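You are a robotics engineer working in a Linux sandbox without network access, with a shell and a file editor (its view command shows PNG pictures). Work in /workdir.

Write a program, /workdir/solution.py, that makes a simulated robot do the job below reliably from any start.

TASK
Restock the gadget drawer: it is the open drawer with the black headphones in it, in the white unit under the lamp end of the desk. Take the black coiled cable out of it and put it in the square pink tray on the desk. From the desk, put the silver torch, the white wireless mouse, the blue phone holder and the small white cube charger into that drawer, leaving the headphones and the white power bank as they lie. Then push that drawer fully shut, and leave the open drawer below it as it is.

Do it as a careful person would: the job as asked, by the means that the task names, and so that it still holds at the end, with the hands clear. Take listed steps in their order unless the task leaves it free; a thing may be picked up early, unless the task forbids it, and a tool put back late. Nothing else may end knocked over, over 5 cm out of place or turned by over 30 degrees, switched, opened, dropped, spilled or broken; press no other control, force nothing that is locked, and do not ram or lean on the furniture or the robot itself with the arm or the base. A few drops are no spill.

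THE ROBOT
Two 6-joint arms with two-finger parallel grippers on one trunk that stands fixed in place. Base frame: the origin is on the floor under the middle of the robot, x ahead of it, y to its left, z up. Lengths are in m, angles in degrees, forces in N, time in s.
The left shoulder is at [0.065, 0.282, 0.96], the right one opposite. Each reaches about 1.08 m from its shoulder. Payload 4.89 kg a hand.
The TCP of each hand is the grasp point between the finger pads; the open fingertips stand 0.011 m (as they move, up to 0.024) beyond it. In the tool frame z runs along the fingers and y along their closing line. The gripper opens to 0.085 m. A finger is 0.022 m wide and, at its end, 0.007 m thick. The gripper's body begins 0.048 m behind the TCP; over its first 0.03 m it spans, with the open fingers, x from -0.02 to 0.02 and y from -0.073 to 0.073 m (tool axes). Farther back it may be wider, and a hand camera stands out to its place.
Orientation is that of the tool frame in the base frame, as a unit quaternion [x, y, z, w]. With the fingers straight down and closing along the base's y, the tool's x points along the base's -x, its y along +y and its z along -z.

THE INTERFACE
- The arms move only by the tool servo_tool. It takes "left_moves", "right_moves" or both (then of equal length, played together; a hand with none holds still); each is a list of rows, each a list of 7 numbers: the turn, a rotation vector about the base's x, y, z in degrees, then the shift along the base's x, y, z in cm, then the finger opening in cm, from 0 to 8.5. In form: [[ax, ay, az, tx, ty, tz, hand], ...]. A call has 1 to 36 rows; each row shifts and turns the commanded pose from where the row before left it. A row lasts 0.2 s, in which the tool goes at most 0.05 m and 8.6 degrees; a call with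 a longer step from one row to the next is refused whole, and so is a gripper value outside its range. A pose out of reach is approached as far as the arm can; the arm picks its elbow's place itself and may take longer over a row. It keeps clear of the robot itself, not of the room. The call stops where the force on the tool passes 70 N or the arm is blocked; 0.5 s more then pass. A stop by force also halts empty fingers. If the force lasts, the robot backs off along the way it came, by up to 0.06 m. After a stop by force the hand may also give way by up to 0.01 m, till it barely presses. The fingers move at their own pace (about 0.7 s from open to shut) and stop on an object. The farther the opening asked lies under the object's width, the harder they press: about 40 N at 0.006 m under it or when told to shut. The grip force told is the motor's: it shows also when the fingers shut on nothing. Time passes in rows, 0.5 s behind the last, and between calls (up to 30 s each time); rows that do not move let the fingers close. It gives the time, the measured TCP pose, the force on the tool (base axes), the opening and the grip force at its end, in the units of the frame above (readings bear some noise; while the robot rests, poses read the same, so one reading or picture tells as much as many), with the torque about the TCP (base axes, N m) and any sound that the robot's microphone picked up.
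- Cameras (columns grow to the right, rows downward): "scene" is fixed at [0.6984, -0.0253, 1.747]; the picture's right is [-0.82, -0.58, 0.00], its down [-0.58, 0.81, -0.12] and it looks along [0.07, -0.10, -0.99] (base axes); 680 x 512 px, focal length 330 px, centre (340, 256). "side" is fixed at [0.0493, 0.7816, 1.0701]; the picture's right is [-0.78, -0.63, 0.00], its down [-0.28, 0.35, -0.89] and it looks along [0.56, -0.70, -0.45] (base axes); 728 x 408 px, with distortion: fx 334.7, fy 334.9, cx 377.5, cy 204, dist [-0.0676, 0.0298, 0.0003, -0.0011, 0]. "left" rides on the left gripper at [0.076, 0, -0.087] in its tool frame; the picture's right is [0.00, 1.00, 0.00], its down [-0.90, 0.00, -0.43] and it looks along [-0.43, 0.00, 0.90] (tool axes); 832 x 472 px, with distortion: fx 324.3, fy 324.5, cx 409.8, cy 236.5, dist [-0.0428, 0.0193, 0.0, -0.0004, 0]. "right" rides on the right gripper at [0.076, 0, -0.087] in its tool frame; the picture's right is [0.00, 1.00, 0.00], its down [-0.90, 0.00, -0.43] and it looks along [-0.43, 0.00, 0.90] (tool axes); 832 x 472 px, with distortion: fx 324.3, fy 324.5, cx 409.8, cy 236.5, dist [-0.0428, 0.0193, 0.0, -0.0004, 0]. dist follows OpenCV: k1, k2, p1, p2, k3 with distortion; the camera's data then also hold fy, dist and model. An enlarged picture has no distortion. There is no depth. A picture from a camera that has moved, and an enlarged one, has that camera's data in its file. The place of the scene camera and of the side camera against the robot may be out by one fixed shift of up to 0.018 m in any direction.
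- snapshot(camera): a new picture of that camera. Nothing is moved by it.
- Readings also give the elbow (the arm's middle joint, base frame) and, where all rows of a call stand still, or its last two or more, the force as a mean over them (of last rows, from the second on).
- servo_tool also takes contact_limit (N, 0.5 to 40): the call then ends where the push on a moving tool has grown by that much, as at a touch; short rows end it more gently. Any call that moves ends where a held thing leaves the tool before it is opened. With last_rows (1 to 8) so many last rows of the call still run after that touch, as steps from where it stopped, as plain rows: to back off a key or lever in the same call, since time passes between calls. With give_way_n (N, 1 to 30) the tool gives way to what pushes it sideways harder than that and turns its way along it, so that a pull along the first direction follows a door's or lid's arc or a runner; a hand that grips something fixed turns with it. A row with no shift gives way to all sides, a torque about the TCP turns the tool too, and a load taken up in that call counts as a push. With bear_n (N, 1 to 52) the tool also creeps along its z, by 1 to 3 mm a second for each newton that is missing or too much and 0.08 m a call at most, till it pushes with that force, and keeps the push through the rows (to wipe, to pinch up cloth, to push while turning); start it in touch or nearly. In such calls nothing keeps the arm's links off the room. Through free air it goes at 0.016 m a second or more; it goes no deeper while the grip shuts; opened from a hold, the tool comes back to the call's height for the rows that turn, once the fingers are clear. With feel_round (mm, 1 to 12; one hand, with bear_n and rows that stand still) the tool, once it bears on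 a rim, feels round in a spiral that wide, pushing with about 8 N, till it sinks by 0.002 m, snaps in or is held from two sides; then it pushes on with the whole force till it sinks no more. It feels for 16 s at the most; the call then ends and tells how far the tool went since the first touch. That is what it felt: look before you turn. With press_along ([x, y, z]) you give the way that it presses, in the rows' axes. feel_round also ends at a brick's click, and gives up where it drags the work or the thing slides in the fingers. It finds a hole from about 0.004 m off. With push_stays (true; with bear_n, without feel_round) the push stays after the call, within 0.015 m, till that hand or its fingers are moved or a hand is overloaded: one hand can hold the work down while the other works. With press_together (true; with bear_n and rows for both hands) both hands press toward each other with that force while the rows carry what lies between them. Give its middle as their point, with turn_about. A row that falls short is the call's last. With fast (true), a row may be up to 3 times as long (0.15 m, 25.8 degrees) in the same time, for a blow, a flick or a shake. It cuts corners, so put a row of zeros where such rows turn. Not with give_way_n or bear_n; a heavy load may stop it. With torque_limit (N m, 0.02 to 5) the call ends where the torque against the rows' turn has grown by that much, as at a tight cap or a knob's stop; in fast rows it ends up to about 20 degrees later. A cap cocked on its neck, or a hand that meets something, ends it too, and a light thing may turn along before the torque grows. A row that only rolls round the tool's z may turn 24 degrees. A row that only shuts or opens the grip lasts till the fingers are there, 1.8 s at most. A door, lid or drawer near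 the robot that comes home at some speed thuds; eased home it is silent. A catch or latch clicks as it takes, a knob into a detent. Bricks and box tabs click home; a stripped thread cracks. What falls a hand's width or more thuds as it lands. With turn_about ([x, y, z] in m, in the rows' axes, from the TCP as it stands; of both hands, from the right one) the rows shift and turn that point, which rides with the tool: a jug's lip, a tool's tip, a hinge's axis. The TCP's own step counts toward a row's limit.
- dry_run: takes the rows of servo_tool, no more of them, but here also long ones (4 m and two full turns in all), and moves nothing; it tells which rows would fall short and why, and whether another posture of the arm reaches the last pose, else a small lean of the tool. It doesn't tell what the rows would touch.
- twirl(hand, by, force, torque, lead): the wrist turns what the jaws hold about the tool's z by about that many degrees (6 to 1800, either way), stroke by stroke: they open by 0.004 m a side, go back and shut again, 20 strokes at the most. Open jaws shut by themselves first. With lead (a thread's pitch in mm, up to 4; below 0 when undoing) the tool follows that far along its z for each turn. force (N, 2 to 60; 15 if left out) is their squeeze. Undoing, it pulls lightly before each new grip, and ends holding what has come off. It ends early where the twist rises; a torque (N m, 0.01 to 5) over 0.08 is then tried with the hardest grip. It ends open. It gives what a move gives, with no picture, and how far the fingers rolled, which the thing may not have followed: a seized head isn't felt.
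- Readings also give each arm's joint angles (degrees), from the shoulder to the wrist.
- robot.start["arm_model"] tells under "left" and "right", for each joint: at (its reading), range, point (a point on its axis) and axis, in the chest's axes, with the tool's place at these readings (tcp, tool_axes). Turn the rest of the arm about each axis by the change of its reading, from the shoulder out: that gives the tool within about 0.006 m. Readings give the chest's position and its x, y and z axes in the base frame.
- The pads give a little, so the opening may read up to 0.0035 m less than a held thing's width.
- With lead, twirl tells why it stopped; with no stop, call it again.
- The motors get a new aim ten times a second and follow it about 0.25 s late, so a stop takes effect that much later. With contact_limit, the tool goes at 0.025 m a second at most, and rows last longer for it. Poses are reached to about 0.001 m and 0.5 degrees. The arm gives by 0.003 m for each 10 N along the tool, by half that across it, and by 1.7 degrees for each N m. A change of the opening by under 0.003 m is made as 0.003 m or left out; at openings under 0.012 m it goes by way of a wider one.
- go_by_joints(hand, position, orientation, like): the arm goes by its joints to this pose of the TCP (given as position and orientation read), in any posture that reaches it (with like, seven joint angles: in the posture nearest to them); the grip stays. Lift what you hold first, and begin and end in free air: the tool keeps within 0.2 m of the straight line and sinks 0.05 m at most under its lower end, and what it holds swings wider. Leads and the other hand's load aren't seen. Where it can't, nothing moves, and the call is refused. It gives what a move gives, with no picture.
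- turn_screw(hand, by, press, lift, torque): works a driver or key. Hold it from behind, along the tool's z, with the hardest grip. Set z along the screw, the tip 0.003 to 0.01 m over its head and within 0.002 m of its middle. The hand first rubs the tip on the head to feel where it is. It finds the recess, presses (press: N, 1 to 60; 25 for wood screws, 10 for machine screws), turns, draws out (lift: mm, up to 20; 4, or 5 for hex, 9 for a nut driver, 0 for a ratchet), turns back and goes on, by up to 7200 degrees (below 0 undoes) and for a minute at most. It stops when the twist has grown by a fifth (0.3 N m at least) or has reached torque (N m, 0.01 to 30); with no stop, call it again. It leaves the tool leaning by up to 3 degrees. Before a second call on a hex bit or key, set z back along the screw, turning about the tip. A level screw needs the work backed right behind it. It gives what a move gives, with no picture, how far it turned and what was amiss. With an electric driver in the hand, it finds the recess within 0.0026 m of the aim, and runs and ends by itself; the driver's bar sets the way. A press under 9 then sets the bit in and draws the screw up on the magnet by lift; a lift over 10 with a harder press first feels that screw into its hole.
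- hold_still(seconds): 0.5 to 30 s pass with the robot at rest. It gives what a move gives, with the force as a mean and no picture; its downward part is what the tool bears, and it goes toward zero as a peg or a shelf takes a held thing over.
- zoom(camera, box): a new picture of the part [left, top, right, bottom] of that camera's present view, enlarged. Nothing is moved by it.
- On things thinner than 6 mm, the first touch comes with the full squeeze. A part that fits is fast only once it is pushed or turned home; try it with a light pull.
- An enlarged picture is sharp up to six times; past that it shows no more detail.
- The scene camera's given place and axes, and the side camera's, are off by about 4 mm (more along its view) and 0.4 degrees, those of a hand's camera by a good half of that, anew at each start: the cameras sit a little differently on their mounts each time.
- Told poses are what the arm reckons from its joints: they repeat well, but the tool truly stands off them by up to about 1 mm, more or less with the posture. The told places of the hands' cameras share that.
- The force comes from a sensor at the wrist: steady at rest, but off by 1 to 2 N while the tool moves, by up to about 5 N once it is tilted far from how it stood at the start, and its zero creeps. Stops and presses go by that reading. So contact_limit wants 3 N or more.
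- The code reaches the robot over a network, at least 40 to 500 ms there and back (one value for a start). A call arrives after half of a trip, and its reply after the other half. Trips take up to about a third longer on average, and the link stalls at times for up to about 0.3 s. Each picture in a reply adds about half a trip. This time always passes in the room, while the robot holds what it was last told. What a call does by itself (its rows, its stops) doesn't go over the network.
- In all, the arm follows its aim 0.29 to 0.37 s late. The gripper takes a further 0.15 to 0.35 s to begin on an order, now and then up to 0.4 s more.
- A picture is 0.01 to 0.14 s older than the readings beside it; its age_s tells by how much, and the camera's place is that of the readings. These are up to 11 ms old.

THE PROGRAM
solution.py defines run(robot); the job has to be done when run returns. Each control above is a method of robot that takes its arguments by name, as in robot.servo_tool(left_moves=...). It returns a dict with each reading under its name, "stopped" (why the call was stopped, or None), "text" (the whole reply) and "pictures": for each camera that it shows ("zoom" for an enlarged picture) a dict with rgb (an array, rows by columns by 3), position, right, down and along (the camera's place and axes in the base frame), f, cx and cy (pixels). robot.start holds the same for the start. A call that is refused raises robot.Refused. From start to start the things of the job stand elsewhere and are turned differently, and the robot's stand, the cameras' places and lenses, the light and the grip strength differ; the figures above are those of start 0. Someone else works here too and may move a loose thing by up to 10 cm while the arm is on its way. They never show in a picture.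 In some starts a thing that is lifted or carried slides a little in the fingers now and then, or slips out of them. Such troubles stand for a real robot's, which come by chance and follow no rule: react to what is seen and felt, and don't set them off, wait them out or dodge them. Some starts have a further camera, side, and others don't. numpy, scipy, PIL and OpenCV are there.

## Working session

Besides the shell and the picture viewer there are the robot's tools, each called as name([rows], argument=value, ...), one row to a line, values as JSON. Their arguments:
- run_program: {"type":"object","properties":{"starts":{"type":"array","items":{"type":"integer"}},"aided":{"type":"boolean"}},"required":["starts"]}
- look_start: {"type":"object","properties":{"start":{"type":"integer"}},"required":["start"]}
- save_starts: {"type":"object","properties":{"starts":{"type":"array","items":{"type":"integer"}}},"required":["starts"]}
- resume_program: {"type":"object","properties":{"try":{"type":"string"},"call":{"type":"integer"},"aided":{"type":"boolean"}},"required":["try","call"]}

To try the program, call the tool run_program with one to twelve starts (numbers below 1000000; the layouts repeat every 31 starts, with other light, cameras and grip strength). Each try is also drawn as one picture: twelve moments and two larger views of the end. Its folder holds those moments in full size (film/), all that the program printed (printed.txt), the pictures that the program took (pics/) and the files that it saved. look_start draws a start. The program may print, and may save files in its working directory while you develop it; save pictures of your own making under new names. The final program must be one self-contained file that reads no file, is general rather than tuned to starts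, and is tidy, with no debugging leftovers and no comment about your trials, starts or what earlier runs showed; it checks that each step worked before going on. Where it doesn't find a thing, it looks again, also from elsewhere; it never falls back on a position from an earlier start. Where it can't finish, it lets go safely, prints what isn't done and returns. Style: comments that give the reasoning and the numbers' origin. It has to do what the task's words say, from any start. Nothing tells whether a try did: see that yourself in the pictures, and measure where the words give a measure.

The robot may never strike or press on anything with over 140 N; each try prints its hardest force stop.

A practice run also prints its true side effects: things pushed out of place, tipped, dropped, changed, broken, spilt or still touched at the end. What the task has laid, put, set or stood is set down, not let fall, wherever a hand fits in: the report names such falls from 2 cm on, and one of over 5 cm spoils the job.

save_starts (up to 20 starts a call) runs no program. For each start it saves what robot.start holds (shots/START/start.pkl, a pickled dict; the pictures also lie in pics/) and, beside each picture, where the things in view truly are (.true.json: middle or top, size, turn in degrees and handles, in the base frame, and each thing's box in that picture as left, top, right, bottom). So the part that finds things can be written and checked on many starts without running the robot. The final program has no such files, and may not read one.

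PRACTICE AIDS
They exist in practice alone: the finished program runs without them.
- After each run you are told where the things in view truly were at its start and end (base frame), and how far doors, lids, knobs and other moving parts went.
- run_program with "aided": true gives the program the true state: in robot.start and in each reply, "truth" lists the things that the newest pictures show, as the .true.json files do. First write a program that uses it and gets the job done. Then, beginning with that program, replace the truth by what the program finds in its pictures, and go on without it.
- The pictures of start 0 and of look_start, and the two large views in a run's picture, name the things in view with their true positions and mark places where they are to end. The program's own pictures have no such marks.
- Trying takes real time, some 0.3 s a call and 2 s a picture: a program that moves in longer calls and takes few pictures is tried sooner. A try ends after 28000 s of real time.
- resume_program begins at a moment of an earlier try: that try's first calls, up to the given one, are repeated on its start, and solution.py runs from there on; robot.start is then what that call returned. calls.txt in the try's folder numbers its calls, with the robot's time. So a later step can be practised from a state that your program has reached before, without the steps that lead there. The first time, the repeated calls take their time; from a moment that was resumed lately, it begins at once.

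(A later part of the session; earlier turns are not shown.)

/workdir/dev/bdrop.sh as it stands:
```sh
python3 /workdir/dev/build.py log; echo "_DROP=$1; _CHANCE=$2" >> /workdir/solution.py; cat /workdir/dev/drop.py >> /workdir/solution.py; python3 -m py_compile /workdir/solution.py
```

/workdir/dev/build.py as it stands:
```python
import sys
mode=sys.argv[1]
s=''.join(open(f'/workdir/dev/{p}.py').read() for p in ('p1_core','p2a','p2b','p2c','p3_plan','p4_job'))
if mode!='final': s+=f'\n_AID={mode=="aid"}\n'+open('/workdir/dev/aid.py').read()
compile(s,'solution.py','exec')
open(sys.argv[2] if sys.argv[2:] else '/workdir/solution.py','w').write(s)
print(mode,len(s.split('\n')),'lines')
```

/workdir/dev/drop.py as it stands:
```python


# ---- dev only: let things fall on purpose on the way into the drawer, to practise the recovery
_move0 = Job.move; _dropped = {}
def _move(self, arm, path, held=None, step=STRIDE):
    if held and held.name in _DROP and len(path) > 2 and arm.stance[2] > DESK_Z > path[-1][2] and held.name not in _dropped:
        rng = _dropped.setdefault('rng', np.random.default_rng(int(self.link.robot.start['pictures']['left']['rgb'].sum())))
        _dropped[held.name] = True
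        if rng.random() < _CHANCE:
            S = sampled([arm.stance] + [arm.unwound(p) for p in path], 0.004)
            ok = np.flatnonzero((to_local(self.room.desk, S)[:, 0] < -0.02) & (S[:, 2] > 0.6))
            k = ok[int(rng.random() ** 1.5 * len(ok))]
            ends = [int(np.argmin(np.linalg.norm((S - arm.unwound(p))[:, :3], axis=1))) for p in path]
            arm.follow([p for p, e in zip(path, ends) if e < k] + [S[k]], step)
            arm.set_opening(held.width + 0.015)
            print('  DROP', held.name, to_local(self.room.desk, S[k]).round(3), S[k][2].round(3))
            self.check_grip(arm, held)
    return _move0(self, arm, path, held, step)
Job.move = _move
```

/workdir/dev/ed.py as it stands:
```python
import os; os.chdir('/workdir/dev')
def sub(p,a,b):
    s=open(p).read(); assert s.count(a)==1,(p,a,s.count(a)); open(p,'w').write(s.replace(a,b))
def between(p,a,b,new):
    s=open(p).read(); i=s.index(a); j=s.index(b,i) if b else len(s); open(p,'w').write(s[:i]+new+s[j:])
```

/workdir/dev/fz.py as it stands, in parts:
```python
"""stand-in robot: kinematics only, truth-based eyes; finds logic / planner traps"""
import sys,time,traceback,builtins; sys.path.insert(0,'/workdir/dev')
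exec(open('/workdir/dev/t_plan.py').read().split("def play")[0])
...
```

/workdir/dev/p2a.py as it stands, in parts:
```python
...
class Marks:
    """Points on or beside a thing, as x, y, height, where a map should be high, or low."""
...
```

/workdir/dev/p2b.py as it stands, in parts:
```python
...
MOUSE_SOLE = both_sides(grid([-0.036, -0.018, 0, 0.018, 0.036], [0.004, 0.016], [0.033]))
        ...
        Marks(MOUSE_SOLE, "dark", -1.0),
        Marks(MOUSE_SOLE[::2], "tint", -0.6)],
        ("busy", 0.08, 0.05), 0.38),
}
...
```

View /workdir/v/a.png

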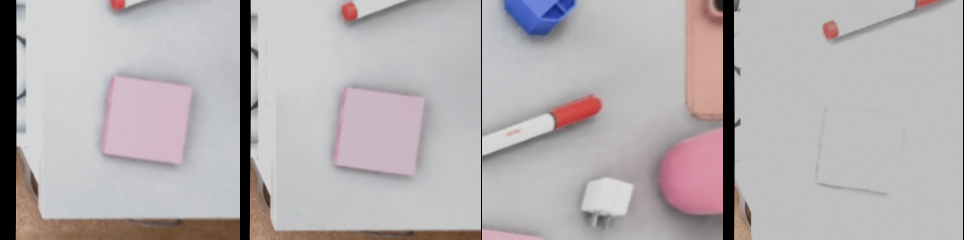

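```bash
cd /workdir; export OMP_NUM_THREADS=1; cat > /tmp/e3.py <<'EOF'
import sys; sys.path.insert(0,'/workdir/dev')
from ed import *
sub('p2b.py','''        Marks(MOUSE_SOLE[::2], "tint", -0.6)],
        ("busy", 0.08, 0.05), 0.38),''','''        Marks(MOUSE_SOLE[::2], "tint", -0.3),
        Marks(MOUSE_SOLE[::2], "rose", -0.5)],
        ("busy", 0.08, 0.05), 0.38),''')
EOF
python3 /tmp/e3.py; LAST=28 python3 dev/t25.py survey_drawer 028 027_start114 | grep -v "TP \[\]";  LAST=28 python3 dev/t25.py survey_desk 027 | cut -c1-100; EDGE=.002 TURN=3 python3 dev/fz.py 82 83 .15 .08 | tail -12;  EDGE=.004 TURN=3 python3 dev/fz.py 214 215 .15 .08 | tail -22
```

```text
027_start114 129 tilt 163 TP [(0.71, 3, -3)] FP [] 0.8s
027_start114 157 tilt 163 TP [(0.74, 4, 2)] FP [] 0.8s
027_start114 185 tilt 163 TP [(0.59, 3, -3)] FP [] 0.8s
028_start0 139 tilt 163 TP [(0.78, 4, 4)] FP [] 0.8s
028_start0 170 tilt 163 TP [(0.83, 4, 0)] FP [] 0.8s
028_start0 198 tilt 163 TP [(0.63, 5, 2)] FP [] 0.8s
028_start3 113 tilt 144 TP [(0.47, 9, 12)] FP [] 0.8s
028_start3 144 tilt 144 TP [(0.54, 12, 14)] FP [] 0.8s
028_start3 172 tilt 144 TP [(0.54, 5, 13)] FP [] 0.7s
028_start4 146 tilt 163 TP [(0.88, 3, -4)] FP [] 0.7s
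028_start4 174 tilt 163 TP [(0.88, 6, 1)] FP [] 0.7s
028_start5 125 tilt 157 TP [(0.81, 5, 3)] FP [] 0.8s
028_start5 153 tilt 157 TP [(0.78, 2, 20)] FP [] 0.8s
028_start6 121 tilt 163 TP [(0.78, 2, 1)] FP [] 0.8s
028_start6 149 tilt 163 TP [(0.79, 5, 2)] FP [] 0.8s
028_start6 177 tilt 163 TP [(0.87, 6, 3)] FP [] 0.8s
028_start8 148 tilt 0 TP [(0.59, 2, -2)] FP [] 0.7s
028_start8 154 tilt 0 TP [(0.56, 1, -3)] FP [] 0.8s
028_start8 160 tilt 0 TP [(0.55, 3, 3)] FP [] 0.7s
028_start9 190 tilt 126 TP [(0.28, 12, 2)] FP [(0.24, array([0.11, 0.11]))] 0.8s
027_start105 26 tilt 0 TP [] FP [(0.18, array([0.32, 0.06]))] 4.4s
027_start106 26 tilt 0 TP [(0.16, 8, 5)] FP [(0.37, array([ 0.21, -0.07]))] 4.0s
027_start107 26 tilt 0 TP [] FP [(0.15, array([0.3 , 0.06]))] 3.8s
027_start108 26 tilt 0 TP [] FP [(0.24, array([ 0.33, -0.93]))] 3.9s
027_start109 26 tilt 0 TP [(0.23, 7, -1)] FP [(0.32, array([ 0.3 , -0.42]))] 3.5s
027_start109 122 tilt 0 TP [] FP [(0.3, array([ 0.23, -0.09]))] 3.4s
027_start110 26 tilt 0 TP [] FP [(0.23, array([ 0.32, -0.93]))] 3.9s
027_start110 87 tilt 0 TP [] FP [(0.24, array([0.22, 0.  ]))] 4.0s
027_start111 26 tilt 0 TP [] FP [(0.21, array([0.21, 0.02]))] 4.0s
027_start112 26 tilt 0 TP [] FP [(0.3, array([ 0.29, -0.41]))] 4.3s
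027_start113 26 tilt 0 TP [] FP [(0.19, array([0.35, 0.06]))] 3.9s
027_start113 104 tilt 0 TP [] FP [(0.29, array([0.09, 0.06]))] 3.6s
027_start114 26 tilt 0 TP [] FP [(0.24, array([0.21, 0.02]))] 4.3s
027_start114 149 tilt - TP [] FP [(0.27, array([0.21, 0.01]))] 4.3s
027_start114 177 tilt - TP [] FP [(0.3, array([0.22, 0.  ]))] 3.9s
027_start114 208 tilt - TP [] FP [(0.34, array([ 0.19, -0.06]))] 4.7s
027_start115 26 tilt 0 TP [] FP [(0.3, array([ 0.2 , -0.04]))] 4.0s
027_start116 26 tilt 0 TP [] FP [(0.22, array([ 0.1, -0. ]))] 4.0s
82 OK 149 calls 15s
      slip cable [ 0.827 -0.066  0.738 25.645]
      Trouble: the black coiled cable slipped out of the fingers
      moved torch [  0.935   0.041   0.734 195.897]
      slip charger [   0.733    0.127    0.734 -184.935]
      Trouble: the small white cube charger slipped out of the fingers
      The drawer is restocked and shut.
      left: {} desk [0.69 0.25]
good 1 of 1 cpu 16
214 OK 181 calls 29s
      slip torch [  0.596   0.222   0.287 -17.625]
      Trouble: the silver torch slipped out of the fingers
      slip mouse [ 0.805  0.081  0.734 66.419]
      Trouble: the white wireless mouse slipped out of the fingers
      moved mouse [ 0.776  0.092  0.734 61.616]
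      slip mouse [0.579 0.193 0.287 6.988]
      slip mouse [ 0.569  0.194  0.287 15.153]
      Trouble: the white wireless mouse slipped out of the fingers
      slip mouse [ 0.584  0.189  0.287 29.968]
      slip holder [   0.706    0.084    0.287 -180.314]
      Trouble: the blue phone holder slipped out of the fingers
      Trouble: neither arm can take the blue phone holder where it lies
      Not done: the blue phone holder fell into the drawer and was not laid anew
      left: {} desk [0.74 0.2 ]
good 1 of 1 cpu 30
```

```bash
cd /workdir; export OMP_NUM_THREADS=1; bash dev/bdrop.sh "(MOUSE,)" 1.0
```

```text
log 2188 lines
```

run_program(starts=[0,3,4,5,6,9,12,13,14,15], aided=true)

```text
start 0: the program ran to its end; ended at 402 s after 211 calls; force stops 0; side effects: none; picture: runs/029_start0/film.png
truly, at the start (base frame, m): coiled cable middle [0.413, 0.305, 0.294], turned -104.0 degrees; pink tray top [0.875, -0.07, 0.737], turned -90.0 degrees; torch middle [0.834, -0.46, 0.756], turned 18.0 degrees; inside of the left unit middle drawer top [0.625, 0.25, 0.287], turned -90.0 degrees; white wireless mouse middle [0.976, -0.226, 0.751], turned 101.0 degrees; blue phone holder middle [0.863, 0.039, 0.745], turned 4.0 degrees; small white charger middle [0.949, 0.114, 0.747], turned 153.0 degrees; left unit middle drawer middle [0.608, 0.25, 0.331], slid to 0.41 (shut 0.0, open 0.42); sticky notes middle [0.84, 0.33, 0.739], turned -82.0 degrees; lid middle [0.99, 0.36, 0.944], turned -90.0 degrees; marker pen middle [0.87, 0.19, 0.743], turned -20.0 degrees; water bottle middle [0.99, 0.36, 0.84], turned -90.0 degrees; pink tray middle [0.875, -0.07, 0.749], turned -90.0 degrees; mug middle [1.05, 0.25, 0.781], turned 50.0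 degrees
truly, at the end (base frame, m): coiled cable middle [0.865, -0.073, 0.745], turned 35.0 degrees; pink tray top [0.875, -0.07, 0.737], turned -90.0 degrees; torch middle [0.884, 0.316, 0.309], turned -1.0 degrees; white wireless mouse middle [0.995, 0.249, 0.304], turned -4.0 degrees; blue phone holder middle [0.88, 0.25, 0.298], turned 0.0 degrees; small white charger middle [0.995, 0.179, 0.3], turned 180.0 degrees; left unit middle drawer middle [1.018, 0.25, 0.331], slid to 0.0 (shut 0.0, open 0.42)
truly, parts that move: left unit middle drawer slides from 0 (shut) to 420 (open) mm: 410 at the start, -0 to 410 on the way, 0 at the end; wireless mouse scroll wheel turns from 0 (shut) to 360 (open) degrees: 0 at the start, 0 to 0 on the way, -0 at the end; tester key slides from 0 (shut) to 2 (open) mm: -0 at the start, -0 to -0 on the way, -0 at the end; battery charger switch slides from 0 (shut) to 12 (open) mm: 0 at the start, 0 to 0 on the way, 0 at the end; left unit second drawer slides from 0 (shut) to 420 (open) mm: 401.3 at the start, 401.3 to 401.3 on the way, 401.3 at the end; waste bin bail turns from 0 (shut) to 120 (open) degrees: -0 at the start, -0 to -0 on the way, -0 at the end; left unit top drawer slides from 0 (shut) to 420 (open) mm: 0 at the start, 0 to 0 on the way, 0 at the end; left unit fourth drawer slides from 0 (shut) to 420 (open) mm: 0 at the start, 0 to 0 on the way, 0 at the end
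Trouble: the white wireless mouse slipped out of the fingers
The drawer is restocked and shut.

start 3: the program ran to its end; ended at 654 s after 322 calls; force stops 0; side effects: desk mouse was dropped, not set down; white wireless mouse was let fall 37 cm into its place; picture: runs/029_start3/film.png
truly, at the start (base frame, m): coiled cable middle [0.48, 0.39, 0.294], turned 152.0 degrees; pink tray top [0.825, -0.02, 0.737], turned -90.0 degrees; torch middle [0.766, -0.235, 0.756], turned 104.0 degrees; inside of the left unit middle drawer top [0.575, 0.3, 0.287], turned -90.0 degrees; white wireless mouse middle [0.907, -0.341, 0.751], turned -74.0 degrees; blue phone holder middle [0.733, 0.123, 0.745], turned 131.0 degrees; small white charger middle [0.94, -0.046, 0.747], turned 51.0 degrees; left unit middle drawer middle [0.558, 0.3, 0.331], slid to 0.41 (shut 0.0, open 0.42); pink tray middle [0.825, -0.02, 0.749], turned -90.0 degrees; sticky notes middle [0.79, 0.38, 0.739], turned -82.0 degrees
truly, at the end (base frame, m): coiled cable middle [0.818, -0.039, 0.745], turned -7.0 degrees; pink tray top [0.825, -0.02, 0.737], turned -90.0 degrees; torch middle [0.83, 0.367, 0.309], turned -1.0 degrees; white wireless mouse middle [0.935, 0.3, 0.303], turned -177.0 degrees; blue phone holder middle [0.824, 0.301, 0.298], turned -180.0 degrees; small white charger middle [0.955, 0.187, 0.3], turned -90.0 degrees; left unit middle drawer middle [0.968, 0.3, 0.331], slid to 0.0 (shut 0.0, open 0.42)
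truly, parts that move: left unit middle drawer slides from 0 (shut) to 420 (open) mm: 410 at the start, -0 to 410 on the way, 0 at the end; wireless mouse scroll wheel turns from 0 (shut) to 360 (open) degrees: 0 at the start, -2.2 to 0 on the way, -2.2 at the end; tester key slides from 0 (shut) to 2 (open) mm: -0 at the start, -0 to -0 on the way, -0 at the end; battery charger switch slides from 0 (shut) to 12 (open) mm: 0 at the start, 0 to 0 on the way, 0 at the end; left unit second drawer slides from 0 (shut) to 420 (open) mm: 401.3 at the start, 401.3 to 401.3 on the way, 401.3 at the end; lavalier microphone box lid turns from 0 (shut) to 170 (open) degrees: -0 at the start, -0 to -0 on the way, -0 at the end; waste bin bail turns from 0 (shut) to 120 (open) degrees: -0 at the start, -0 to -0 on the way, -0 at the end; left unit top drawer slides from 0 (shut) to 420 (open) mm: 0 at the start, 0 to 0 on the way, 0 at the end
Trouble: the white wireless mouse slipped out of the fingers
Trouble: the white wireless mouse slipped out of the fingers
Trouble: the left hand was stopped on its way
Trouble: the small white cube charger is not where it was
The drawer is restocked and shut.

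start 4: the program ran to its end; ended at 1111 s after 680 calls; force stops 0; side effects: desk mouse was dropped, not set down; white wireless mouse was let fall 37 cm into its place; picture: runs/029_start4/film.png
truly, at the start (base frame, m): coiled cable middle [0.521, 0.337, 0.294], turned -91.0 degrees; pink tray top [0.875, -0.07, 0.737], turned -90.0 degrees; torch middle [0.899, -0.464, 0.756], turned 129.0 degrees; inside of the left unit middle drawer top [0.625, 0.25, 0.287], turned -90.0 degrees; white wireless mouse middle [0.793, -0.297, 0.751], turned 75.0 degrees; blue phone holder middle [0.811, 0.105, 0.745], turned -123.0 degrees; small white charger middle [0.947, 0.064, 0.747], turned -171.0 degrees; left unit middle drawer middle [0.608, 0.25, 0.331], slid to 0.41 (shut 0.0, open 0.42); wireless mouse scroll wheel middle [0.8, -0.271, 0.756], turned to 0.0 degrees (shut 0.0, open 360.0); sticky notes middle [0.84, 0.33, 0.739], turned -82.0 degrees; lid middle [0.99, 0.36, 0.944], turned -90.0 degrees; marker pen middle [0.87, 0.19, 0.743], turned -20.0 degrees; pink tray middle [0.875, -0.07, 0.749], turned -90.0 degrees; water bottle middle [0.99, 0.36, 0.84], turned -90.0 degrees; mug middle [1.05, 0.25, 0.781], turned 50.0 degrees
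truly, at the end (base frame, m): coiled cable middle [0.878, -0.076, 0.745], turned 149.0 degrees; pink tray top [0.875, -0.07, 0.737], turned -90.0 degrees; torch middle [0.463, 0.313, 0.309], turned 4.0 degrees; inside of the left unit middle drawer top [0.625, 0.25, 0.287], turned -90.0 degrees; white wireless mouse middle [0.458, 0.141, 0.32], turned 1.0 degrees; blue phone holder middle [0.464, 0.249, 0.298], turned 91.0 degrees; small white charger middle [0.572, 0.184, 0.3], turned -180.0 degrees; left unit middle drawer middle [0.608, 0.25, 0.331], slid to 0.4097 (shut 0.0, open 0.42)
truly, parts that move: left unit middle drawer slides from 0 (shut) to 420 (open) mm: 410 at the start, 409.7 to 410 on the way, 409.7 at the end; wireless mouse scroll wheel turns from 0 (shut) to 360 (open) degrees: 0 at the start, -18.1 to 0 on the way, -18.1 at the end; tester key slides from 0 (shut) to 2 (open) mm: -0 at the start, -0 to -0 on the way, -0 at the end; battery charger switch slides from 0 (shut) to 12 (open) mm: 0 at the start, 0 to 0 on the way, 0 at the end; left unit second drawer slides from 0 (shut) to 420 (open) mm: 401.3 at the start, 401.3 to 401.3 on the way, 401.3 at the end; waste bin bail turns from 0 (shut) to 120 (open) degrees: -0 at the start, -0 to -0 on the way, -0 at the end; left unit top drawer slides from 0 (shut) to 420 (open) mm: 0 at the start, 0 to 0 on the way, 0 at the end
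Trouble: the white wireless mouse slipped out of the fingers
Trouble: the white wireless mouse was not found
Trouble: neither arm can take the white wireless mouse where it lies
Trouble: the white wireless mouse is not seen twice in one place
Trouble: neither arm can take the white wireless mouse where it lies
Trouble: the fingers did not close on the white wireless mouse as they should
Trouble: neither arm can take the white wireless mouse where it lies
Trouble: neither arm can take the white wireless mouse where it lies
Not done: the white wireless mouse is not in the drawer; the drawer is not shut

start 5: the program ran to its end; ended at 418 s after 237 calls; force stops 0; side effects: desk mouse was dropped, not set down; white wireless mouse was let fall 49 cm into its place; picture: runs/029_start5/film.png
truly, at the start (base frame, m): coiled cable middle [0.418, 0.279, 0.294], turned 5.0 degrees; pink tray top [0.825, -0.12, 0.737], turned -90.0 degrees; torch middle [0.824, -0.438, 0.756], turned -38.0 degrees; inside of the left unit middle drawer top [0.575, 0.2, 0.287], turned -90.0 degrees; white wireless mouse middle [0.765, -0.25, 0.751], turned -90.0 degrees; blue phone holder middle [0.742, -0.004, 0.745], turned -151.0 degrees; small white charger middle [0.868, 0.003, 0.747], turned 166.0 degrees; left unit middle drawer middle [0.558, 0.2, 0.331], slid to 0.41 (shut 0.0, open 0.42); wireless mouse scroll wheel middle [0.765, -0.277, 0.756], turned to 0.0 degrees (shut 0.0, open 360.0); sticky notes middle [0.79, 0.28, 0.739], turned -82.0 degrees; marker pen middle [0.82, 0.14, 0.743], turned -20.0 degrees; pink tray middle [0.825, -0.12, 0.749], turned -90.0 degrees; lid middle [0.94, 0.31, 0.944], turned -90.0 degrees; water bottle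 middle [0.94, 0.31, 0.84], turned -90.0 degrees
truly, at the end (base frame, m): coiled cable middle [0.831, -0.131, 0.745], turned -166.0 degrees; torch middle [0.852, 0.265, 0.309], turned 0.0 degrees; white wireless mouse middle [1.054, 0.212, 0.303], turned 9.0 degrees; blue phone holder middle [0.837, 0.206, 0.298], turned -180.0 degrees; small white charger middle [0.946, 0.132, 0.3], turned 179.0 degrees; left unit middle drawer middle [0.968, 0.2, 0.331], slid to 0.0 (shut 0.0, open 0.42)
truly, parts that move: left unit middle drawer slides from 0 (shut) to 420 (open) mm: 410 at the start, -0 to 410 on the way, 0 at the end; wireless mouse scroll wheel turns from 0 (shut) to 360 (open) degrees: 0 at the start, -1.4 to 0 on the way, -1.4 at the end; tester key slides from 0 (shut) to 2 (open) mm: -0 at the start, -0 to -0 on the way, -0 at the end; battery charger switch slides from 0 (shut) to 12 (open) mm: 0 at the start, 0 to 0 on the way, 0 at the end; watch band box lid turns from 0 (shut) to 170 (open) degrees: -0 at the start, -0 to -0 on the way, -0 at the end; left unit second drawer slides from 0 (shut) to 420 (open) mm: 401.3 at the start, 401.3 to 401.3 on the way, 401.3 at the end; left unit top drawer slides from 0 (shut) to 420 (open) mm: 0 at the start, 0 to 0 on the way, 0 at the end; left unit fourth drawer slides from 0 (shut) to 420 (open) mm: 0 at the start, 0 to 0 on the way, 0 at the end
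Trouble: the white wireless mouse slipped out of the fingers
Trouble: neither arm can take the white wireless mouse where it lies
Trouble: neither arm can take the white wireless mouse where it lies
Trouble: neither arm can take the white wireless mouse where it lies
Trouble: neither arm can take the white wireless mouse where it lies
Trouble: neither arm can take the white wireless mouse where it lies
Trouble: neither arm can take the white wireless mouse where it lies
Trouble: neither arm can take the white wireless mouse where it lies
Trouble: neither arm can take the white wireless mouse where it lies
Not done: the white wireless mouse fell into the drawer and was not laid anew

start 6: the program ran to its end; ended at 462 s after 261 calls; force stops 0; side effects: desk mouse was dropped, not set down; white wireless mouse was let fall 51 cm into its place; picture: runs/029_start6/film.png
truly, at the start (base frame, m): coiled cable middle [0.467, 0.357, 0.294], turned 42.0 degrees; pink tray top [0.825, -0.02, 0.737], turned -90.0 degrees; torch middle [0.934, -0.193, 0.756], turned -96.0 degrees; inside of the left unit middle drawer top [0.575, 0.3, 0.287], turned -90.0 degrees; white wireless mouse middle [0.765, -0.15, 0.751], turned -90.0 degrees; blue phone holder middle [0.78, 0.141, 0.745], turned 4.0 degrees; small white charger middle [0.956, 0.095, 0.747], turned -2.0 degrees; left unit middle drawer middle [0.558, 0.3, 0.331], slid to 0.41 (shut 0.0, open 0.42); wireless mouse scroll wheel middle [0.765, -0.177, 0.756], turned to 0.0 degrees (shut 0.0, open 360.0); sticky notes middle [0.79, 0.38, 0.739], turned -82.0 degrees; lid middle [0.94, 0.41, 0.944], turned -90.0 degrees; pink tray middle [0.825, -0.02, 0.749], turned -90.0 degrees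; water bottle middle [0.94, 0.41, 0.84], turned -90.0 degrees; marker pen middle [0.82, 0.24, 0.743], turned -20.0 degrees
truly, at the end (base frame, m): coiled cable middle [0.818, -0.025, 0.745], turned -27.0 degrees; pink tray top [0.825, -0.02, 0.737], turned -90.0 degrees; torch middle [0.834, 0.364, 0.309], turned 179.0 degrees; white wireless mouse middle [1.016, 0.321, 0.303], turned -43.0 degrees; blue phone holder middle [0.83, 0.305, 0.298], turned -90.0 degrees; small white charger middle [0.936, 0.232, 0.3], turned 0.0 degrees; left unit middle drawer middle [0.968, 0.3, 0.331], slid to -0.0 (shut 0.0, open 0.42)
truly, parts that move: left unit middle drawer slides from 0 (shut) to 420 (open) mm: 410 at the start, -0 to 410 on the way, -0 at the end; wireless mouse scroll wheel turns from 0 (shut) to 360 (open) degrees: 0 at the start, -7.6 to 0 on the way, -7.6 at the end; tester key slides from 0 (shut) to 2 (open) mm: -0 at the start, -0 to -0 on the way, -0 at the end; battery charger switch slides from 0 (shut) to 12 (open) mm: 0 at the start, 0 to 0 on the way, 0 at the end; watch band box lid turns from 0 (shut) to 170 (open) degrees: -0 at the start, -0 to -0 on the way, -0 at the end; left unit second drawer slides from 0 (shut) to 420 (open) mm: 401.3 at the start, 401.3 to 401.3 on the way, 401.3 at the end; left unit top drawer slides from 0 (shut) to 420 (open) mm: 0 at the start, 0 to 0 on the way, 0 at the end; waste bin bail turns from 0 (shut) to 120 (open) degrees: -0 at the start, -0 to -0 on the way, -0 at the end
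Trouble: the white wireless mouse slipped out of the fingers
Trouble: neither arm can take the white wireless mouse where it lies
Trouble: neither arm can take the white wireless mouse where it lies
Trouble: neither arm can take the white wireless mouse where it lies
Trouble: neither arm can take the white wireless mouse where it lies
Trouble: neither arm can take the white wireless mouse where it lies
Trouble: neither arm can take the white wireless mouse where it lies
Trouble: neither arm can take the white wireless mouse where it lies
Trouble: neither arm can take the white wireless mouse where it lies
Not done: the white wireless mouse fell into the drawer and was not laid anew

start 9: the program ran to its end; ended at 1112 s after 582 calls; force stops 0; side effects: desk mouse was dropped, not set down; white wireless mouse was let fall 50 cm into its place; picture: runs/029_start9/film.png
truly, at the start (base frame, m): coiled cable middle [0.491, 0.274, 0.294], turned -108.0 degrees; pink tray top [0.875, -0.12, 0.737], turned -90.0 degrees; torch middle [0.857, -0.478, 0.756], turned -118.0 degrees; inside of the left unit middle drawer top [0.625, 0.2, 0.287], turned -90.0 degrees; white wireless mouse middle [0.899, -0.316, 0.751], turned 34.0 degrees; blue phone holder middle [0.877, 0.06, 0.745], turned -178.0 degrees; small white charger middle [0.995, -0.148, 0.747], turned -105.0 degrees; left unit middle drawer middle [0.608, 0.2, 0.331], slid to 0.41 (shut 0.0, open 0.42); sticky notes middle [0.84, 0.28, 0.739], turned -82.0 degrees; lid middle [0.99, 0.31, 0.944], turned -90.0 degrees; pink tray middle [0.875, -0.12, 0.749], turned -90.0 degrees; wireless mouse scroll wheel middle [0.921, -0.301, 0.756], turned to 0.0 degrees (shut 0.0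, open 360.0); marker pen middle [0.87, 0.14, 0.743], turned -20.0 degrees; water bottle middle [0.99, 0.31, 0.84], turned -90.0 degrees
truly, at the end (base frame, m): coiled cable middle [0.878, -0.117, 0.745], turned 151.0 degrees; pink tray top [0.875, -0.12, 0.737], turned -90.0 degrees; torch middle [0.47, 0.265, 0.309], turned 180.0 degrees; inside of the left unit middle drawer top [0.625, 0.2, 0.287], turned -90.0 degrees; white wireless mouse middle [0.708, 0.228, 0.304], turned 36.0 degrees; blue phone holder middle [0.463, 0.199, 0.298], turned 90.0 degrees; small white charger middle [0.58, 0.133, 0.3], turned -180.0 degrees; left unit middle drawer middle [0.608, 0.2, 0.331], slid to 0.4096 (shut 0.0, open 0.42)
truly, parts that move: left unit middle drawer slides from 0 (shut) to 420 (open) mm: 410 at the start, 409.6 to 410 on the way, 409.6 at the end; wireless mouse scroll wheel turns from 0 (shut) to 360 (open) degrees: 0 at the start, -2.8 to 0 on the way, -2.8 at the end; tester key slides from 0 (shut) to 2 (open) mm: -0 at the start, -0 to -0 on the way, -0 at the end; battery charger switch slides from 0 (shut) to 12 (open) mm: 0 at the start, 0 to 0 on the way, 0 at the end; left unit second drawer slides from 0 (shut) to 420 (open) mm: 401.3 at the start, 401.3 to 401.3 on the way, 401.3 at the end; lavalier microphone box lid turns from 0 (shut) to 170 (open) degrees: -0 at the start, -0 to -0 on the way, -0 at the end; waste bin bail turns from 0 (shut) to 120 (open) degrees: -0 at the start, -0 to -0 on the way, -0 at the end; left unit top drawer slides from 0 (shut) to 420 (open) mm: 0 at the start, 0 to 0 on the way, 0 at the end
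Trouble: the white wireless mouse slipped out of the fingers
Trouble: neither arm can take the white wireless mouse where it lies
Trouble: neither arm can take the white wireless mouse where it lies
Trouble: neither arm can take the white wireless mouse where it lies
Trouble: neither arm can take the white wireless mouse where it lies
Trouble: neither arm can take the white wireless mouse where it lies
Trouble: neither arm can take the white wireless mouse where it lies
Trouble: neither arm can take the white wireless mouse where it lies
Trouble: the white wireless mouse is not where it was
Trouble: neither arm can take the white wireless mouse where it lies
Not done: the white wireless mouse is not in the drawer; the drawer is not shut

start 12: the program ran to its end; ended at 1534 s after 926 calls; force stops 0; side effects: desk mouse was dropped, not set down; white wireless mouse was let fall 45 cm into its place; picture: runs/029_start12/film.png
truly, at the start (base frame, m): coiled cable middle [0.374, 0.239, 0.294], turned -139.0 degrees; pink tray top [0.825, -0.12, 0.737], turned -90.0 degrees; torch middle [0.756, -0.565, 0.756], turned -129.0 degrees; inside of the left unit middle drawer top [0.575, 0.2, 0.287], turned -90.0 degrees; white wireless mouse middle [0.778, -0.378, 0.751], turned 21.0 degrees; blue phone holder middle [0.79, 0.049, 0.745], turned 109.0 degrees; small white charger middle [0.929, 0.056, 0.747], turned 163.0 degrees; left unit middle drawer middle [0.558, 0.2, 0.331], slid to 0.41 (shut 0.0, open 0.42); lid middle [0.94, 0.31, 0.944], turned -90.0 degrees; pink tray middle [0.825, -0.12, 0.749], turned -90.0 degrees; sticky notes middle [0.79, 0.28, 0.739], turned -82.0 degrees; wireless mouse scroll wheel middle [0.803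, -0.369, 0.756], turned to 0.0 degrees (shut 0.0, open 360.0); water bottle middle [0.94, 0.31, 0.84], turned -90.0 degrees; marker pen middle [0.82, 0.14, 0.743], turned -20.0 degrees
truly, at the end (base frame, m): coiled cable middle [0.816, -0.118, 0.745], turned -29.0 degrees; pink tray top [0.825, -0.12, 0.737], turned -90.0 degrees; torch middle [0.412, 0.266, 0.309], turned 179.0 degrees; inside of the left unit middle drawer top [0.575, 0.2, 0.287], turned -90.0 degrees; white wireless mouse middle [0.674, 0.207, 0.303], turned 33.0 degrees; blue phone holder middle [0.411, 0.205, 0.298], turned 90.0 degrees; small white charger middle [0.528, 0.14, 0.3], turned 180.0 degrees; left unit middle drawer middle [0.558, 0.2, 0.331], slid to 0.4102 (shut 0.0, open 0.42)
truly, parts that move: left unit middle drawer slides from 0 (shut) to 420 (open) mm: 410 at the start, 410 to 410.3 on the way, 410.2 at the end; wireless mouse scroll wheel turns from 0 (shut) to 360 (open) degrees: 0 at the start, 0 to 0.3 on the way, 0.3 at the end; tester key slides from 0 (shut) to 2 (open) mm: -0 at the start, -0 to -0 on the way, -0 at the end; battery charger switch slides from 0 (shut) to 12 (open) mm: 0 at the start, 0 to 0 on the way, 0 at the end; left unit second drawer slides from 0 (shut) to 420 (open) mm: 401.3 at the start, 401.3 to 401.3 on the way, 401.3 at the end; lavalier microphone box lid turns from 0 (shut) to 170 (open) degrees: -0 at the start, -0 to -0 on the way, -0 at the end; waste bin bail turns from 0 (shut) to 120 (open) degrees: -0 at the start, -0 to -0 on the way, -0 at the end; left unit top drawer slides from 0 (shut) to 420 (open) mm: 0 at the start, 0 to 0 on the way, 0 at the end
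Trouble: the white wireless mouse slipped out of the fingers
Trouble: neither arm can take the white wireless mouse where it lies
Trouble: neither arm can take the white wireless mouse where it lies
Trouble: the fingers did not close on the white wireless mouse as they should
Trouble: neither arm can take the white wireless mouse where it lies
Trouble: neither arm can take the white wireless mouse where it lies
Trouble: the fingers did not close on the white wireless mouse as they should
Trouble: neither arm can take the white wireless mouse where it lies
Trouble: the fingers did not close on the white wireless mouse as they should
Trouble: neither arm can take the white wireless mouse where it lies
Trouble: the white wireless mouse was not found
Not done: the white wireless mouse is not in the drawer; the drawer is not shut

start 13: the program ran to its end; ended at 436 s after 200 calls; force stops 0; side effects: desk mouse was dropped, not set down; white wireless mouse was let fall 31 cm into its place; picture: runs/029_start13/film.png
truly, at the start (base frame, m): coiled cable middle [0.462, 0.387, 0.294], turned -91.0 degrees; pink tray top [0.925, -0.02, 0.737], turned -90.0 degrees; torch middle [0.927, -0.426, 0.756], turned 93.0 degrees; inside of the left unit middle drawer top [0.675, 0.3, 0.287], turned -90.0 degrees; white wireless mouse middle [0.894, -0.256, 0.751], turned 36.0 degrees; blue phone holder middle [0.927, 0.116, 0.745], turned 47.0 degrees; small white charger middle [0.989, 0.316, 0.747], turned -75.0 degrees; left unit middle drawer middle [0.658, 0.3, 0.331], slid to 0.41 (shut 0.0, open 0.42); sticky notes middle [0.89, 0.38, 0.739], turned -82.0 degrees; lid middle [1.04, 0.41, 0.944], turned -90.0 degrees; marker pen middle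 [0.92, 0.24, 0.743], turned -20.0 degrees; water bottle middle [1.04, 0.41, 0.84], turned -90.0 degrees
truly, at the end (base frame, m): coiled cable middle [0.931, -0.008, 0.745], turned 177.0 degrees; pink tray top [0.925, -0.02, 0.737], turned -90.0 degrees; torch middle [0.937, 0.366, 0.309], turned 0.0 degrees; white wireless mouse middle [1.075, 0.3, 0.304], turned -179.0 degrees; blue phone holder middle [0.935, 0.307, 0.298], turned 89.0 degrees; small white charger middle [1.063, 0.186, 0.3], turned -179.0 degrees; left unit middle drawer middle [1.068, 0.3, 0.331], slid to 0.0 (shut 0.0, open 0.42)
truly, parts that move: left unit middle drawer slides from 0 (shut) to 420 (open) mm: 410 at the start, -0 to 410 on the way, 0 at the end; wireless mouse scroll wheel turns from 0 (shut) to 360 (open) degrees: 0 at the start, -0.4 to 0 on the way, -0.4 at the end; tester key slides from 0 (shut) to 2 (open) mm: -0 at the start, -0 to -0 on the way, -0 at the end; battery charger switch slides from 0 (shut) to 12 (open) mm: 0 at the start, 0 to 0 on the way, 0 at the end; left unit second drawer slides from 0 (shut) to 420 (open) mm: 401.3 at the start, 401.3 to 401.3 on the way, 401.3 at the end; lavalier microphone box lid turns from 0 (shut) to 170 (open) degrees: -0 at the start, -0 to -0 on the way, -0 at the end; waste bin bail turns from 0 (shut) to 120 (open) degrees: -0 at the start, -0 to -0 on the way, -0 at the end; left unit top drawer slides from 0 (shut) to 420 (open) mm: 0 at the start, 0 to 0 on the way, 0 at the end
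Trouble: the white wireless mouse slipped out of the fingers
The drawer is restocked and shut.

start 14: the program ran to its end; ended at 599 s after 335 calls; force stops 0; side effects: desk mouse was dropped, not set down; white wireless mouse was let fall 50 cm into its place; picture: runs/029_start14/film.png
truly, at the start (base frame, m): coiled cable middle [0.463, 0.367, 0.294], turned 32.0 degrees; pink tray top [0.825, -0.02, 0.737], turned -90.0 degrees; torch middle [0.837, -0.464, 0.756], turned -33.0 degrees; inside of the left unit middle drawer top [0.575, 0.3, 0.287], turned -90.0 degrees; white wireless mouse middle [0.782, -0.188, 0.751], turned 67.0 degrees; blue phone holder middle [0.819, 0.157, 0.745], turned -41.0 degrees; small white charger middle [0.712, 0.262, 0.747], turned -126.0 degrees; left unit middle drawer middle [0.558, 0.3, 0.331], slid to 0.41 (shut 0.0, open 0.42); lid middle [0.94, 0.41, 0.944], turned -90.0 degrees; sticky notes middle [0.79, 0.38, 0.739], turned -82.0 degrees; wireless mouse scroll wheel middle [0.792, -0.163, 0.756], turned to 0.0 degrees (shut 0.0, open 360.0); marker pen middle [0.82, 0.24, 0.743], turned -20.0 degrees; water bottle middle [0.94, 0.41, 0.84], turned -90.0 degrees; pink tray middle [0.825, -0.02, 0.749], turned -90.0 degrees
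truly, at the end (base frame, m): coiled cable middle [0.816, -0.009, 0.745], turned 8.0 degrees; pink tray top [0.825, -0.02, 0.737], turned -90.0 degrees; torch middle [0.42, 0.366, 0.309], turned 0.0 degrees; inside of the left unit middle drawer top [0.575, 0.3, 0.287], turned -90.0 degrees; white wireless mouse middle [0.709, 0.322, 0.304], turned 73.0 degrees; blue phone holder middle [0.413, 0.305, 0.298], turned 90.0 degrees; small white charger middle [0.523, 0.232, 0.3], turned -179.0 degrees; left unit middle drawer middle [0.558, 0.3, 0.331], slid to 0.41 (shut 0.0, open 0.42)
truly, parts that move: left unit middle drawer slides from 0 (shut) to 420 (open) mm: 410 at the start, 409.9 to 410.1 on the way, 410 at the end; wireless mouse scroll wheel turns from 0 (shut) to 360 (open) degrees: 0 at the start, 0 to 0 on the way, 0 at the end; tester key slides from 0 (shut) to 2 (open) mm: -0 at the start, -0 to -0 on the way, -0 at the end; battery charger switch slides from 0 (shut) to 12 (open) mm: 0 at the start, 0 to 0 on the way, 0 at the end; left unit second drawer slides from 0 (shut) to 420 (open) mm: 401.3 at the start, 401.3 to 401.3 on the way, 401.3 at the end; left unit top drawer slides from 0 (shut) to 420 (open) mm: 0 at the start, 0 to 0 on the way, 0 at the end; waste bin bail turns from 0 (shut) to 120 (open) degrees: -0 at the start, -0 to -0 on the way, -0 at the end; left unit fourth drawer slides from 0 (shut) to 420 (open) mm: 0 at the start, 0 to 0 on the way, 0 at the end
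Trouble: the white wireless mouse slipped out of the fingers
Trouble: the white wireless mouse was not found
Trouble: the white wireless mouse was not found
Not done: the white wireless mouse is not in the drawer; the drawer is not shut

start 15: the program ran to its end; ended at 491 s after 228 calls; force stops 0; side effects: desk mouse was dropped, not set down; white wireless mouse was let fall 48 cm into its place; picture: runs/029_start15/film.png
truly, at the start (base frame, m): coiled cable middle [0.424, 0.295, 0.294], turned -147.0 degrees; pink tray top [0.825, -0.12, 0.737], turned -90.0 degrees; torch middle [0.798, -0.293, 0.756], turned 35.0 degrees; inside of the left unit middle drawer top [0.575, 0.2, 0.287], turned -90.0 degrees; white wireless mouse middle [0.722, -0.454, 0.751], turned 80.0 degrees; blue phone holder middle [0.752, 0.023, 0.745], turned 20.0 degrees; small white charger middle [0.713, -0.067, 0.747], turned 106.0 degrees; left unit middle drawer middle [0.558, 0.2, 0.331], slid to 0.41 (shut 0.0, open 0.42); wireless mouse scroll wheel middle [0.727, -0.428, 0.756], turned to 0.0 degrees (shut 0.0, open 360.0); sticky notes middle [0.79, 0.28, 0.739], turned -82.0 degrees; pink tray middle [0.825, -0.12, 0.749], turned -90.0 degrees; lid middle [0.94, 0.31, 0.944], turned -90.0 degrees; marker pen middle [0.82, 0.14, 0.743], turned -20.0 degrees; water bottle middle [0.94, 0.31, 0.84], turned -90.0 degrees
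truly, at the end (base frame, m): coiled cable middle [0.834, -0.106, 0.745], turned 161.0 degrees; pink tray top [0.825, -0.12, 0.737], turned -90.0 degrees; torch middle [0.85, 0.266, 0.309], turned 0.0 degrees; white wireless mouse middle [0.973, 0.206, 0.303], turned -2.0 degrees; blue phone holder middle [0.841, 0.201, 0.298], turned -91.0 degrees; small white charger middle [0.949, 0.135, 0.3], turned 90.0 degrees; left unit middle drawer middle [0.968, 0.2, 0.331], slid to -0.0 (shut 0.0, open 0.42)
truly, parts that move: left unit middle drawer slides from 0 (shut) to 420 (open) mm: 410 at the start, -0 to 410 on the way, -0 at the end; wireless mouse scroll wheel turns from 0 (shut) to 360 (open) degrees: 0 at the start, 0 to 0.3 on the way, 0.3 at the end; tester key slides from 0 (shut) to 2 (open) mm: -0 at the start, -0 to -0 on the way, -0 at the end; battery charger switch slides from 0 (shut) to 12 (open) mm: 0 at the start, 0 to 0 on the way, 0 at the end; left unit second drawer slides from 0 (shut) to 420 (open) mm: 401.3 at the start, 401.3 to 401.3 on the way, 401.3 at the end; waste bin bail turns from 0 (shut) to 120 (open) degrees: -0 at the start, -0 to -0 on the way, -0 at the end; left unit top drawer slides from 0 (shut) to 420 (open) mm: 0 at the start, 0 to 0 on the way, 0 at the end; left unit fourth drawer slides from 0 (shut) to 420 (open) mm: 0 at the start, 0 to 0 on the way, 0 at the end
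Trouble: the white wireless mouse slipped out of the fingers
The drawer is restocked and shut.
```

```bash
cd /workdir; for s in 4 9; do echo == $s; awk '/DROP/{f=1} f' runs/029_start$s/trace.txt | grep -i "mouse\|Trouble" | sed 's/  */ /g' | cut -c1-150 | head -48; done
```

```text
== 4
 DROP mouse [-0.16 0.03] 0.723
Trouble: the white wireless mouse slipped out of the fingers
 note survey mouse [0.454 0.136 0.287 0. ] 0.27 REJECTED err [ -4. -5. -16. -1.]
 note inspect mouse [0.466 0.141 0.287 1.544] 0.28 REJECTED err [ 7.5 0. -16. 0.5]
 note survey mouse [ 0.844 0.103 0.734 137.913] -0.04 REJECTED err [385.8 -37.6 431. 136.9]
 note survey mouse [ 0.395 0.356 0.287 -3.603] 0.31 REJECTED err [-62.9 214.7 -16. -4.6]
 note inspect mouse [0.425 0.357 0.287 5.662] 0.35 REJECTED err [-33.4 215.8 -16. 4.7]
 note survey mouse [ 0.941 0.215 0.734 81.018] 0.32 REJECTED err [482.7 73.6 431. 80. ]
 note inspect mouse [ 0.947 0.24 0.734 273.354] 0.43 REJECTED err [488.6 98.6 431. -87.6]
 note inspect mouse [ 1.047 -0.68 0.734 -3.122] 0.43 REJECTED err [ 588.6 -821.3 431. -4.1]
 note survey mouse [ 0.502 0.113 0.287 182.557] 0.14 REJECTED err [ 44.3 -28. -16. -178.4]
 note survey mouse [ 0.843 0.147 0.734 234.338] -0.03 REJECTED err [ 384.7 6. 431. -126.7]
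Trouble: the white wireless mouse was not found
 note survey mouse [ 1.082 0.306 0.734 14.378] 0.17 REJECTED err [623.7 164.9 431. 13.4]
 note survey mouse [ 0.46 0.141 0.287 184.615] 0.18 REJECTED err [ 1.5 0. -16. -176.4]
 note inspect mouse [ 0.485 0.244 0.287 12.285] 0.15 REJECTED err [ 27. 103.5 -16. 11.3]
 note inspect mouse [0.462 0.361 0.287 2.54 ] 0.33 REJECTED err [ 4.5 220. -16. 1.5]
 note survey mouse [ 1.025 -0.658 0.734 285.605] 0.05 REJECTED err [ 566.6 -798.9 431. -75.4]
 note survey mouse [ 0.492 0.139 0.287 197.449] 0.03 REJECTED err [ 34. -2.4 -16. -163.6]
 note survey mouse [ 0.917 0.204 0.734 162.036] 0.33 REJECTED err [459.3 63. 431. 161. ]
 note inspect mouse [ 0.839 0.249 0.734 13.348] 0.38 ok err [380.6 107.6 431. 12.3]
 note update mouse [ 0.938 0.193 0.734 338.45 ] 0.40 ok err [479.8 52.2 431. -22.5]
 note update mouse [ 0.855 0.237 0.734 165.124] 0.37 ok err [396.6 95.6 431. 164.1]
 note update mouse [ 0.944 0.274 0.734 260.52 ] 0.33 ok err [ 486.4 133.2 431. -100.5]
 note update mouse [ 0.972 0.187 0.734 313.846] 0.31 ok err [514.4 46.4 431. -47.2]
Trouble: neither arm can take the white wireless mouse where it lies
 note survey mouse [ 0.834 0.392 0.734 179.502] 0.29 REJECTED err [375.7 250.5 431. 178.5]
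 note inspect mouse [0.803 0.398 0.734 5.147] 0.34 REJECTED err [345.1 256.8 431. 4.1]
 note inspect mouse [ 0.976 0.279 0.734 25.119] 0.29 REJECTED err [517.8 137.8 431. 24.1]
 note survey mouse [0.438 0.35 0.287 3.603] 0.10 REJECTED err [-20.5 208.5 -16. 2.6]
 note survey mouse [ 1.024 -0.684 0.734 62.042] 0.07 REJECTED err [ 565.5 -824.9 431. 61. ]
 note survey mouse [ 0.52 0.122 0.287 203.043] 0.05 REJECTED err [ 62. -19.3 -16. -158. ]
 note survey mouse [ 0.922 0.226 0.734 256.884] 0.32 REJECTED err [ 464.2 85. 431. -104.1]
 note inspect mouse [ 0.946 0.236 0.734 77.964] 0.41 ok err [488.1 94.6 431. 77. ]
 note update mouse [ 0.931 0.179 0.734 346.171] 0.39 ok err [472.9 38. 431. -14.8]
 note update mouse [ 0.938 0.192 0.734 347.681] 0.42 ok err [479.8 51.1 431. -13.3]
 note update mouse [ 0.923 0.196 0.734 339.48 ] 0.42 ok err [464.8 55. 431. -21.5]
[458] t=777.5 still_there mouse False
 note update mouse [ 0.916 0.219 0.734 325.136] 0.37 ok err [457.7 78.5 431. -35.9]
[464] t=782.5 still_there mouse False
 note update mouse [ 0.93 0.233 0.734 247.687] 0.43 ok err [ 471.6 92.1 431. -113.3]
Trouble: the white wireless mouse is not seen twice in one place
 note survey mouse [ 1.062 0.304 0.734 180.498] 0.14 REJECTED err [604.2 163.4 431. 179.5]
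 note survey mouse [ 0.384 0.238 0.287 249.745] 0.12 REJECTED err [ -73.5 97. -16. -111.3]
 note survey mouse [ 1.023 -0.656 0.734 287.149] 0.04 REJECTED err [ 564.5 -797.4 431. -73.9]
 note survey mouse [ 0.511 0.121 0.287 205.617] 0.03 REJECTED err [ 52.5 -20.3 -16. -155.4]
 note survey mouse [ 0.92 0.225 0.734 85.65 ] 0.34 REJECTED err [461.6 84. 431. 84.7]
 note inspect mouse [ 0.948 0.239 0.734 275.345] 0.43 ok err [490.1 97.7 431. -85.7]
== 9
 DROP mouse [-0.071 -0.037] 0.815
Trouble: the white wireless mouse slipped out of the fingers
 note survey mouse [ 0.706 0.227 0.287 35.413] 0.22 REJECTED err [-1.5 -1.4 0. -0.6]
 note inspect mouse [ 0.706 0.225 0.287 35.447] 0.38 REJECTED err [-1.5 -2.9 0. -0.6]
 note survey mouse [ 0.832 0.118 0.734 -0.515] 0.12 REJECTED err [ 123.7 -109.9 447. -36.5]
 note survey mouse [ 0.527 0.309 0.287 185.13 ] 0.26 REJECTED err [-180.5 80.5 0. 149.1]
 note inspect mouse [ 0.45 0.216 0.287 185.13 ] 0.29 REJECTED err [-258.5 -12. 0. 149.1]
 note inspect mouse [ 0.495 0.312 0.287 184.101] 0.31 REJECTED err [-212.5 83.5 0. 148.1]
 note inspect mouse [0.507 0.185 0.287 2.025] 0.26 REJECTED err [-201.5 -43.5 0. -34. ]
 note survey mouse [ 1.04 -0.367 0.734 93.852] 0.33 REJECTED err [ 331.7 -595.5 447. 57.9]
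 note inspect mouse [ 1.046 -0.361 0.734 266.663] 0.47 ok err [ 337.7 -589.5 447. -129.3]
 note update mouse [ 1.048 -0.346 0.734 270.266] 0.45 ok err [ 340.2 -573.9 447. -125.7]
Trouble: neither arm can take the white wireless mouse where it lies
 note survey mouse [ 1.033 -0.373 0.734 267.144] 0.30 REJECTED err [ 324.7 -601. 447. -128.9]
 note inspect mouse [ 1.046 -0.362 0.734 267.178] 0.49 ok err [ 337.7 -590.4 447. -128.8]
 note update mouse [ 1.051 -0.368 0.734 271.295] 0.45 ok err [ 342.7 -596.4 447. -124.7]
Trouble: neither arm can take the white wireless mouse where it lies
 note survey mouse [ 1.028 -0.373 0.734 93.852] 0.27 REJECTED err [ 320.2 -601.5 447. 57.9]
 note inspect mouse [ 1.042 -0.321 0.734 268.722] 0.45 REJECTED err [ 334.1 -549. 447. -127.3]
 note inspect mouse [ 1.042 -0.728 0.734 -2.059] 0.44 REJECTED err [ 333.5 -956. 447. -38.1]
 note inspect mouse [ 1.042 -0.21 0.734 270.781] 0.43 REJECTED err [ 334.4 -438. 447. -125.2]
 note survey mouse [ 0.452 0.208 0.287 186.159] 0.20 REJECTED err [-256. -20. 0. 150.2]
 note inspect mouse [ 0.444 0.193 0.287 -1.544] 0.22 REJECTED err [-264. -35. 0. -37.5]
 note survey mouse [ 0.833 0.121 0.734 357.46 ] 0.14 REJECTED err [ 125.2 -106.9 447. -38.5]
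 note survey mouse [ 0.672 0.228 0.287 134.378] 0.07 REJECTED err [-35.5 -0.4 0. 98.4]
 note survey mouse [ 1.017 -0.219 0.734 269.751] 0.26 REJECTED err [ 309.4 -446.5 447. -126.2]
 note inspect mouse [ 1.041 -0.336 0.734 268.722] 0.50 ok err [ 333.2 -564.5 447. -127.3]
 note update mouse [ 1.055 -0.326 0.734 270.781] 0.45 ok err [ 347.1 -554. 447. -125.2]
Trouble: neither arm can take the white wireless mouse where it lies
 note survey mouse [ 1.035 -0.341 0.734 266.663] 0.29 REJECTED err [ 326.7 -569. 447. -129.3]
 note inspect mouse [ 1.046 -0.361 0.734 268.722] 0.49 ok err [ 337.7 -589. 447. -127.3]
Trouble: neither arm can take the white wireless mouse where it lies
 note survey mouse [ 1.033 -0.339 0.734 265.634] 0.32 REJECTED err [ 325.2 -567.5 447. -130.4]
 note inspect mouse [ 1.046 -0.36 0.734 84.106] 0.47 ok err [ 337.7 -587.9 447. 48.1]
 note update mouse [ 1.05 -0.35 0.734 272.325] 0.43 ok err [ 342.2 -578.4 447. -123.7]
Trouble: neither arm can take the white wireless mouse where it lies
 note survey mouse [ 1.027 -0.215 0.734 269.236] 0.28 REJECTED err [ 319.4 -443. 447. -126.8]
 note inspect mouse [ 1.039 -0.334 0.734 264.089] 0.51 ok err [ 330.7 -562. 447. -131.9]
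 note update mouse [ 1.048 -0.342 0.734 270.781] 0.44 ok err [ 339.7 -570.4 447. -125.2]
Trouble: neither arm can take the white wireless mouse where it lies
 note survey mouse [ 0.932 0.17 0.734 85.136] 0.31 REJECTED err [223.6 -57.7 447. 49.1]
 note inspect mouse [ 0.935 0.167 0.734 75.39 ] 0.32 REJECTED err [226.6 -61.2 447. 39.4]
 note inspect mouse [ 1.046 -0.265 0.734 267.692] 0.43 ok err [ 338. -493.4 447. -128.3]
 note update mouse [ 1.05 -0.245 0.734 270.781] 0.52 ok err [ 342. -473.4 447. -125.2]
Trouble: neither arm can take the white wireless mouse where it lies
 note survey mouse [ 0.825 0.263 0.734 108.71 ] 0.35 REJECTED err [116.9 35.1 447. 72.7]
 note inspect mouse [ 0.915 0.181 0.734 54.321] 0.42 ok err [206.5 -46.8 447. 18.3]
 note update mouse [ 0.929 0.163 0.734 235.882] 0.23 REJECTED err [ 221.1 -65.2 447. -160.1]
```

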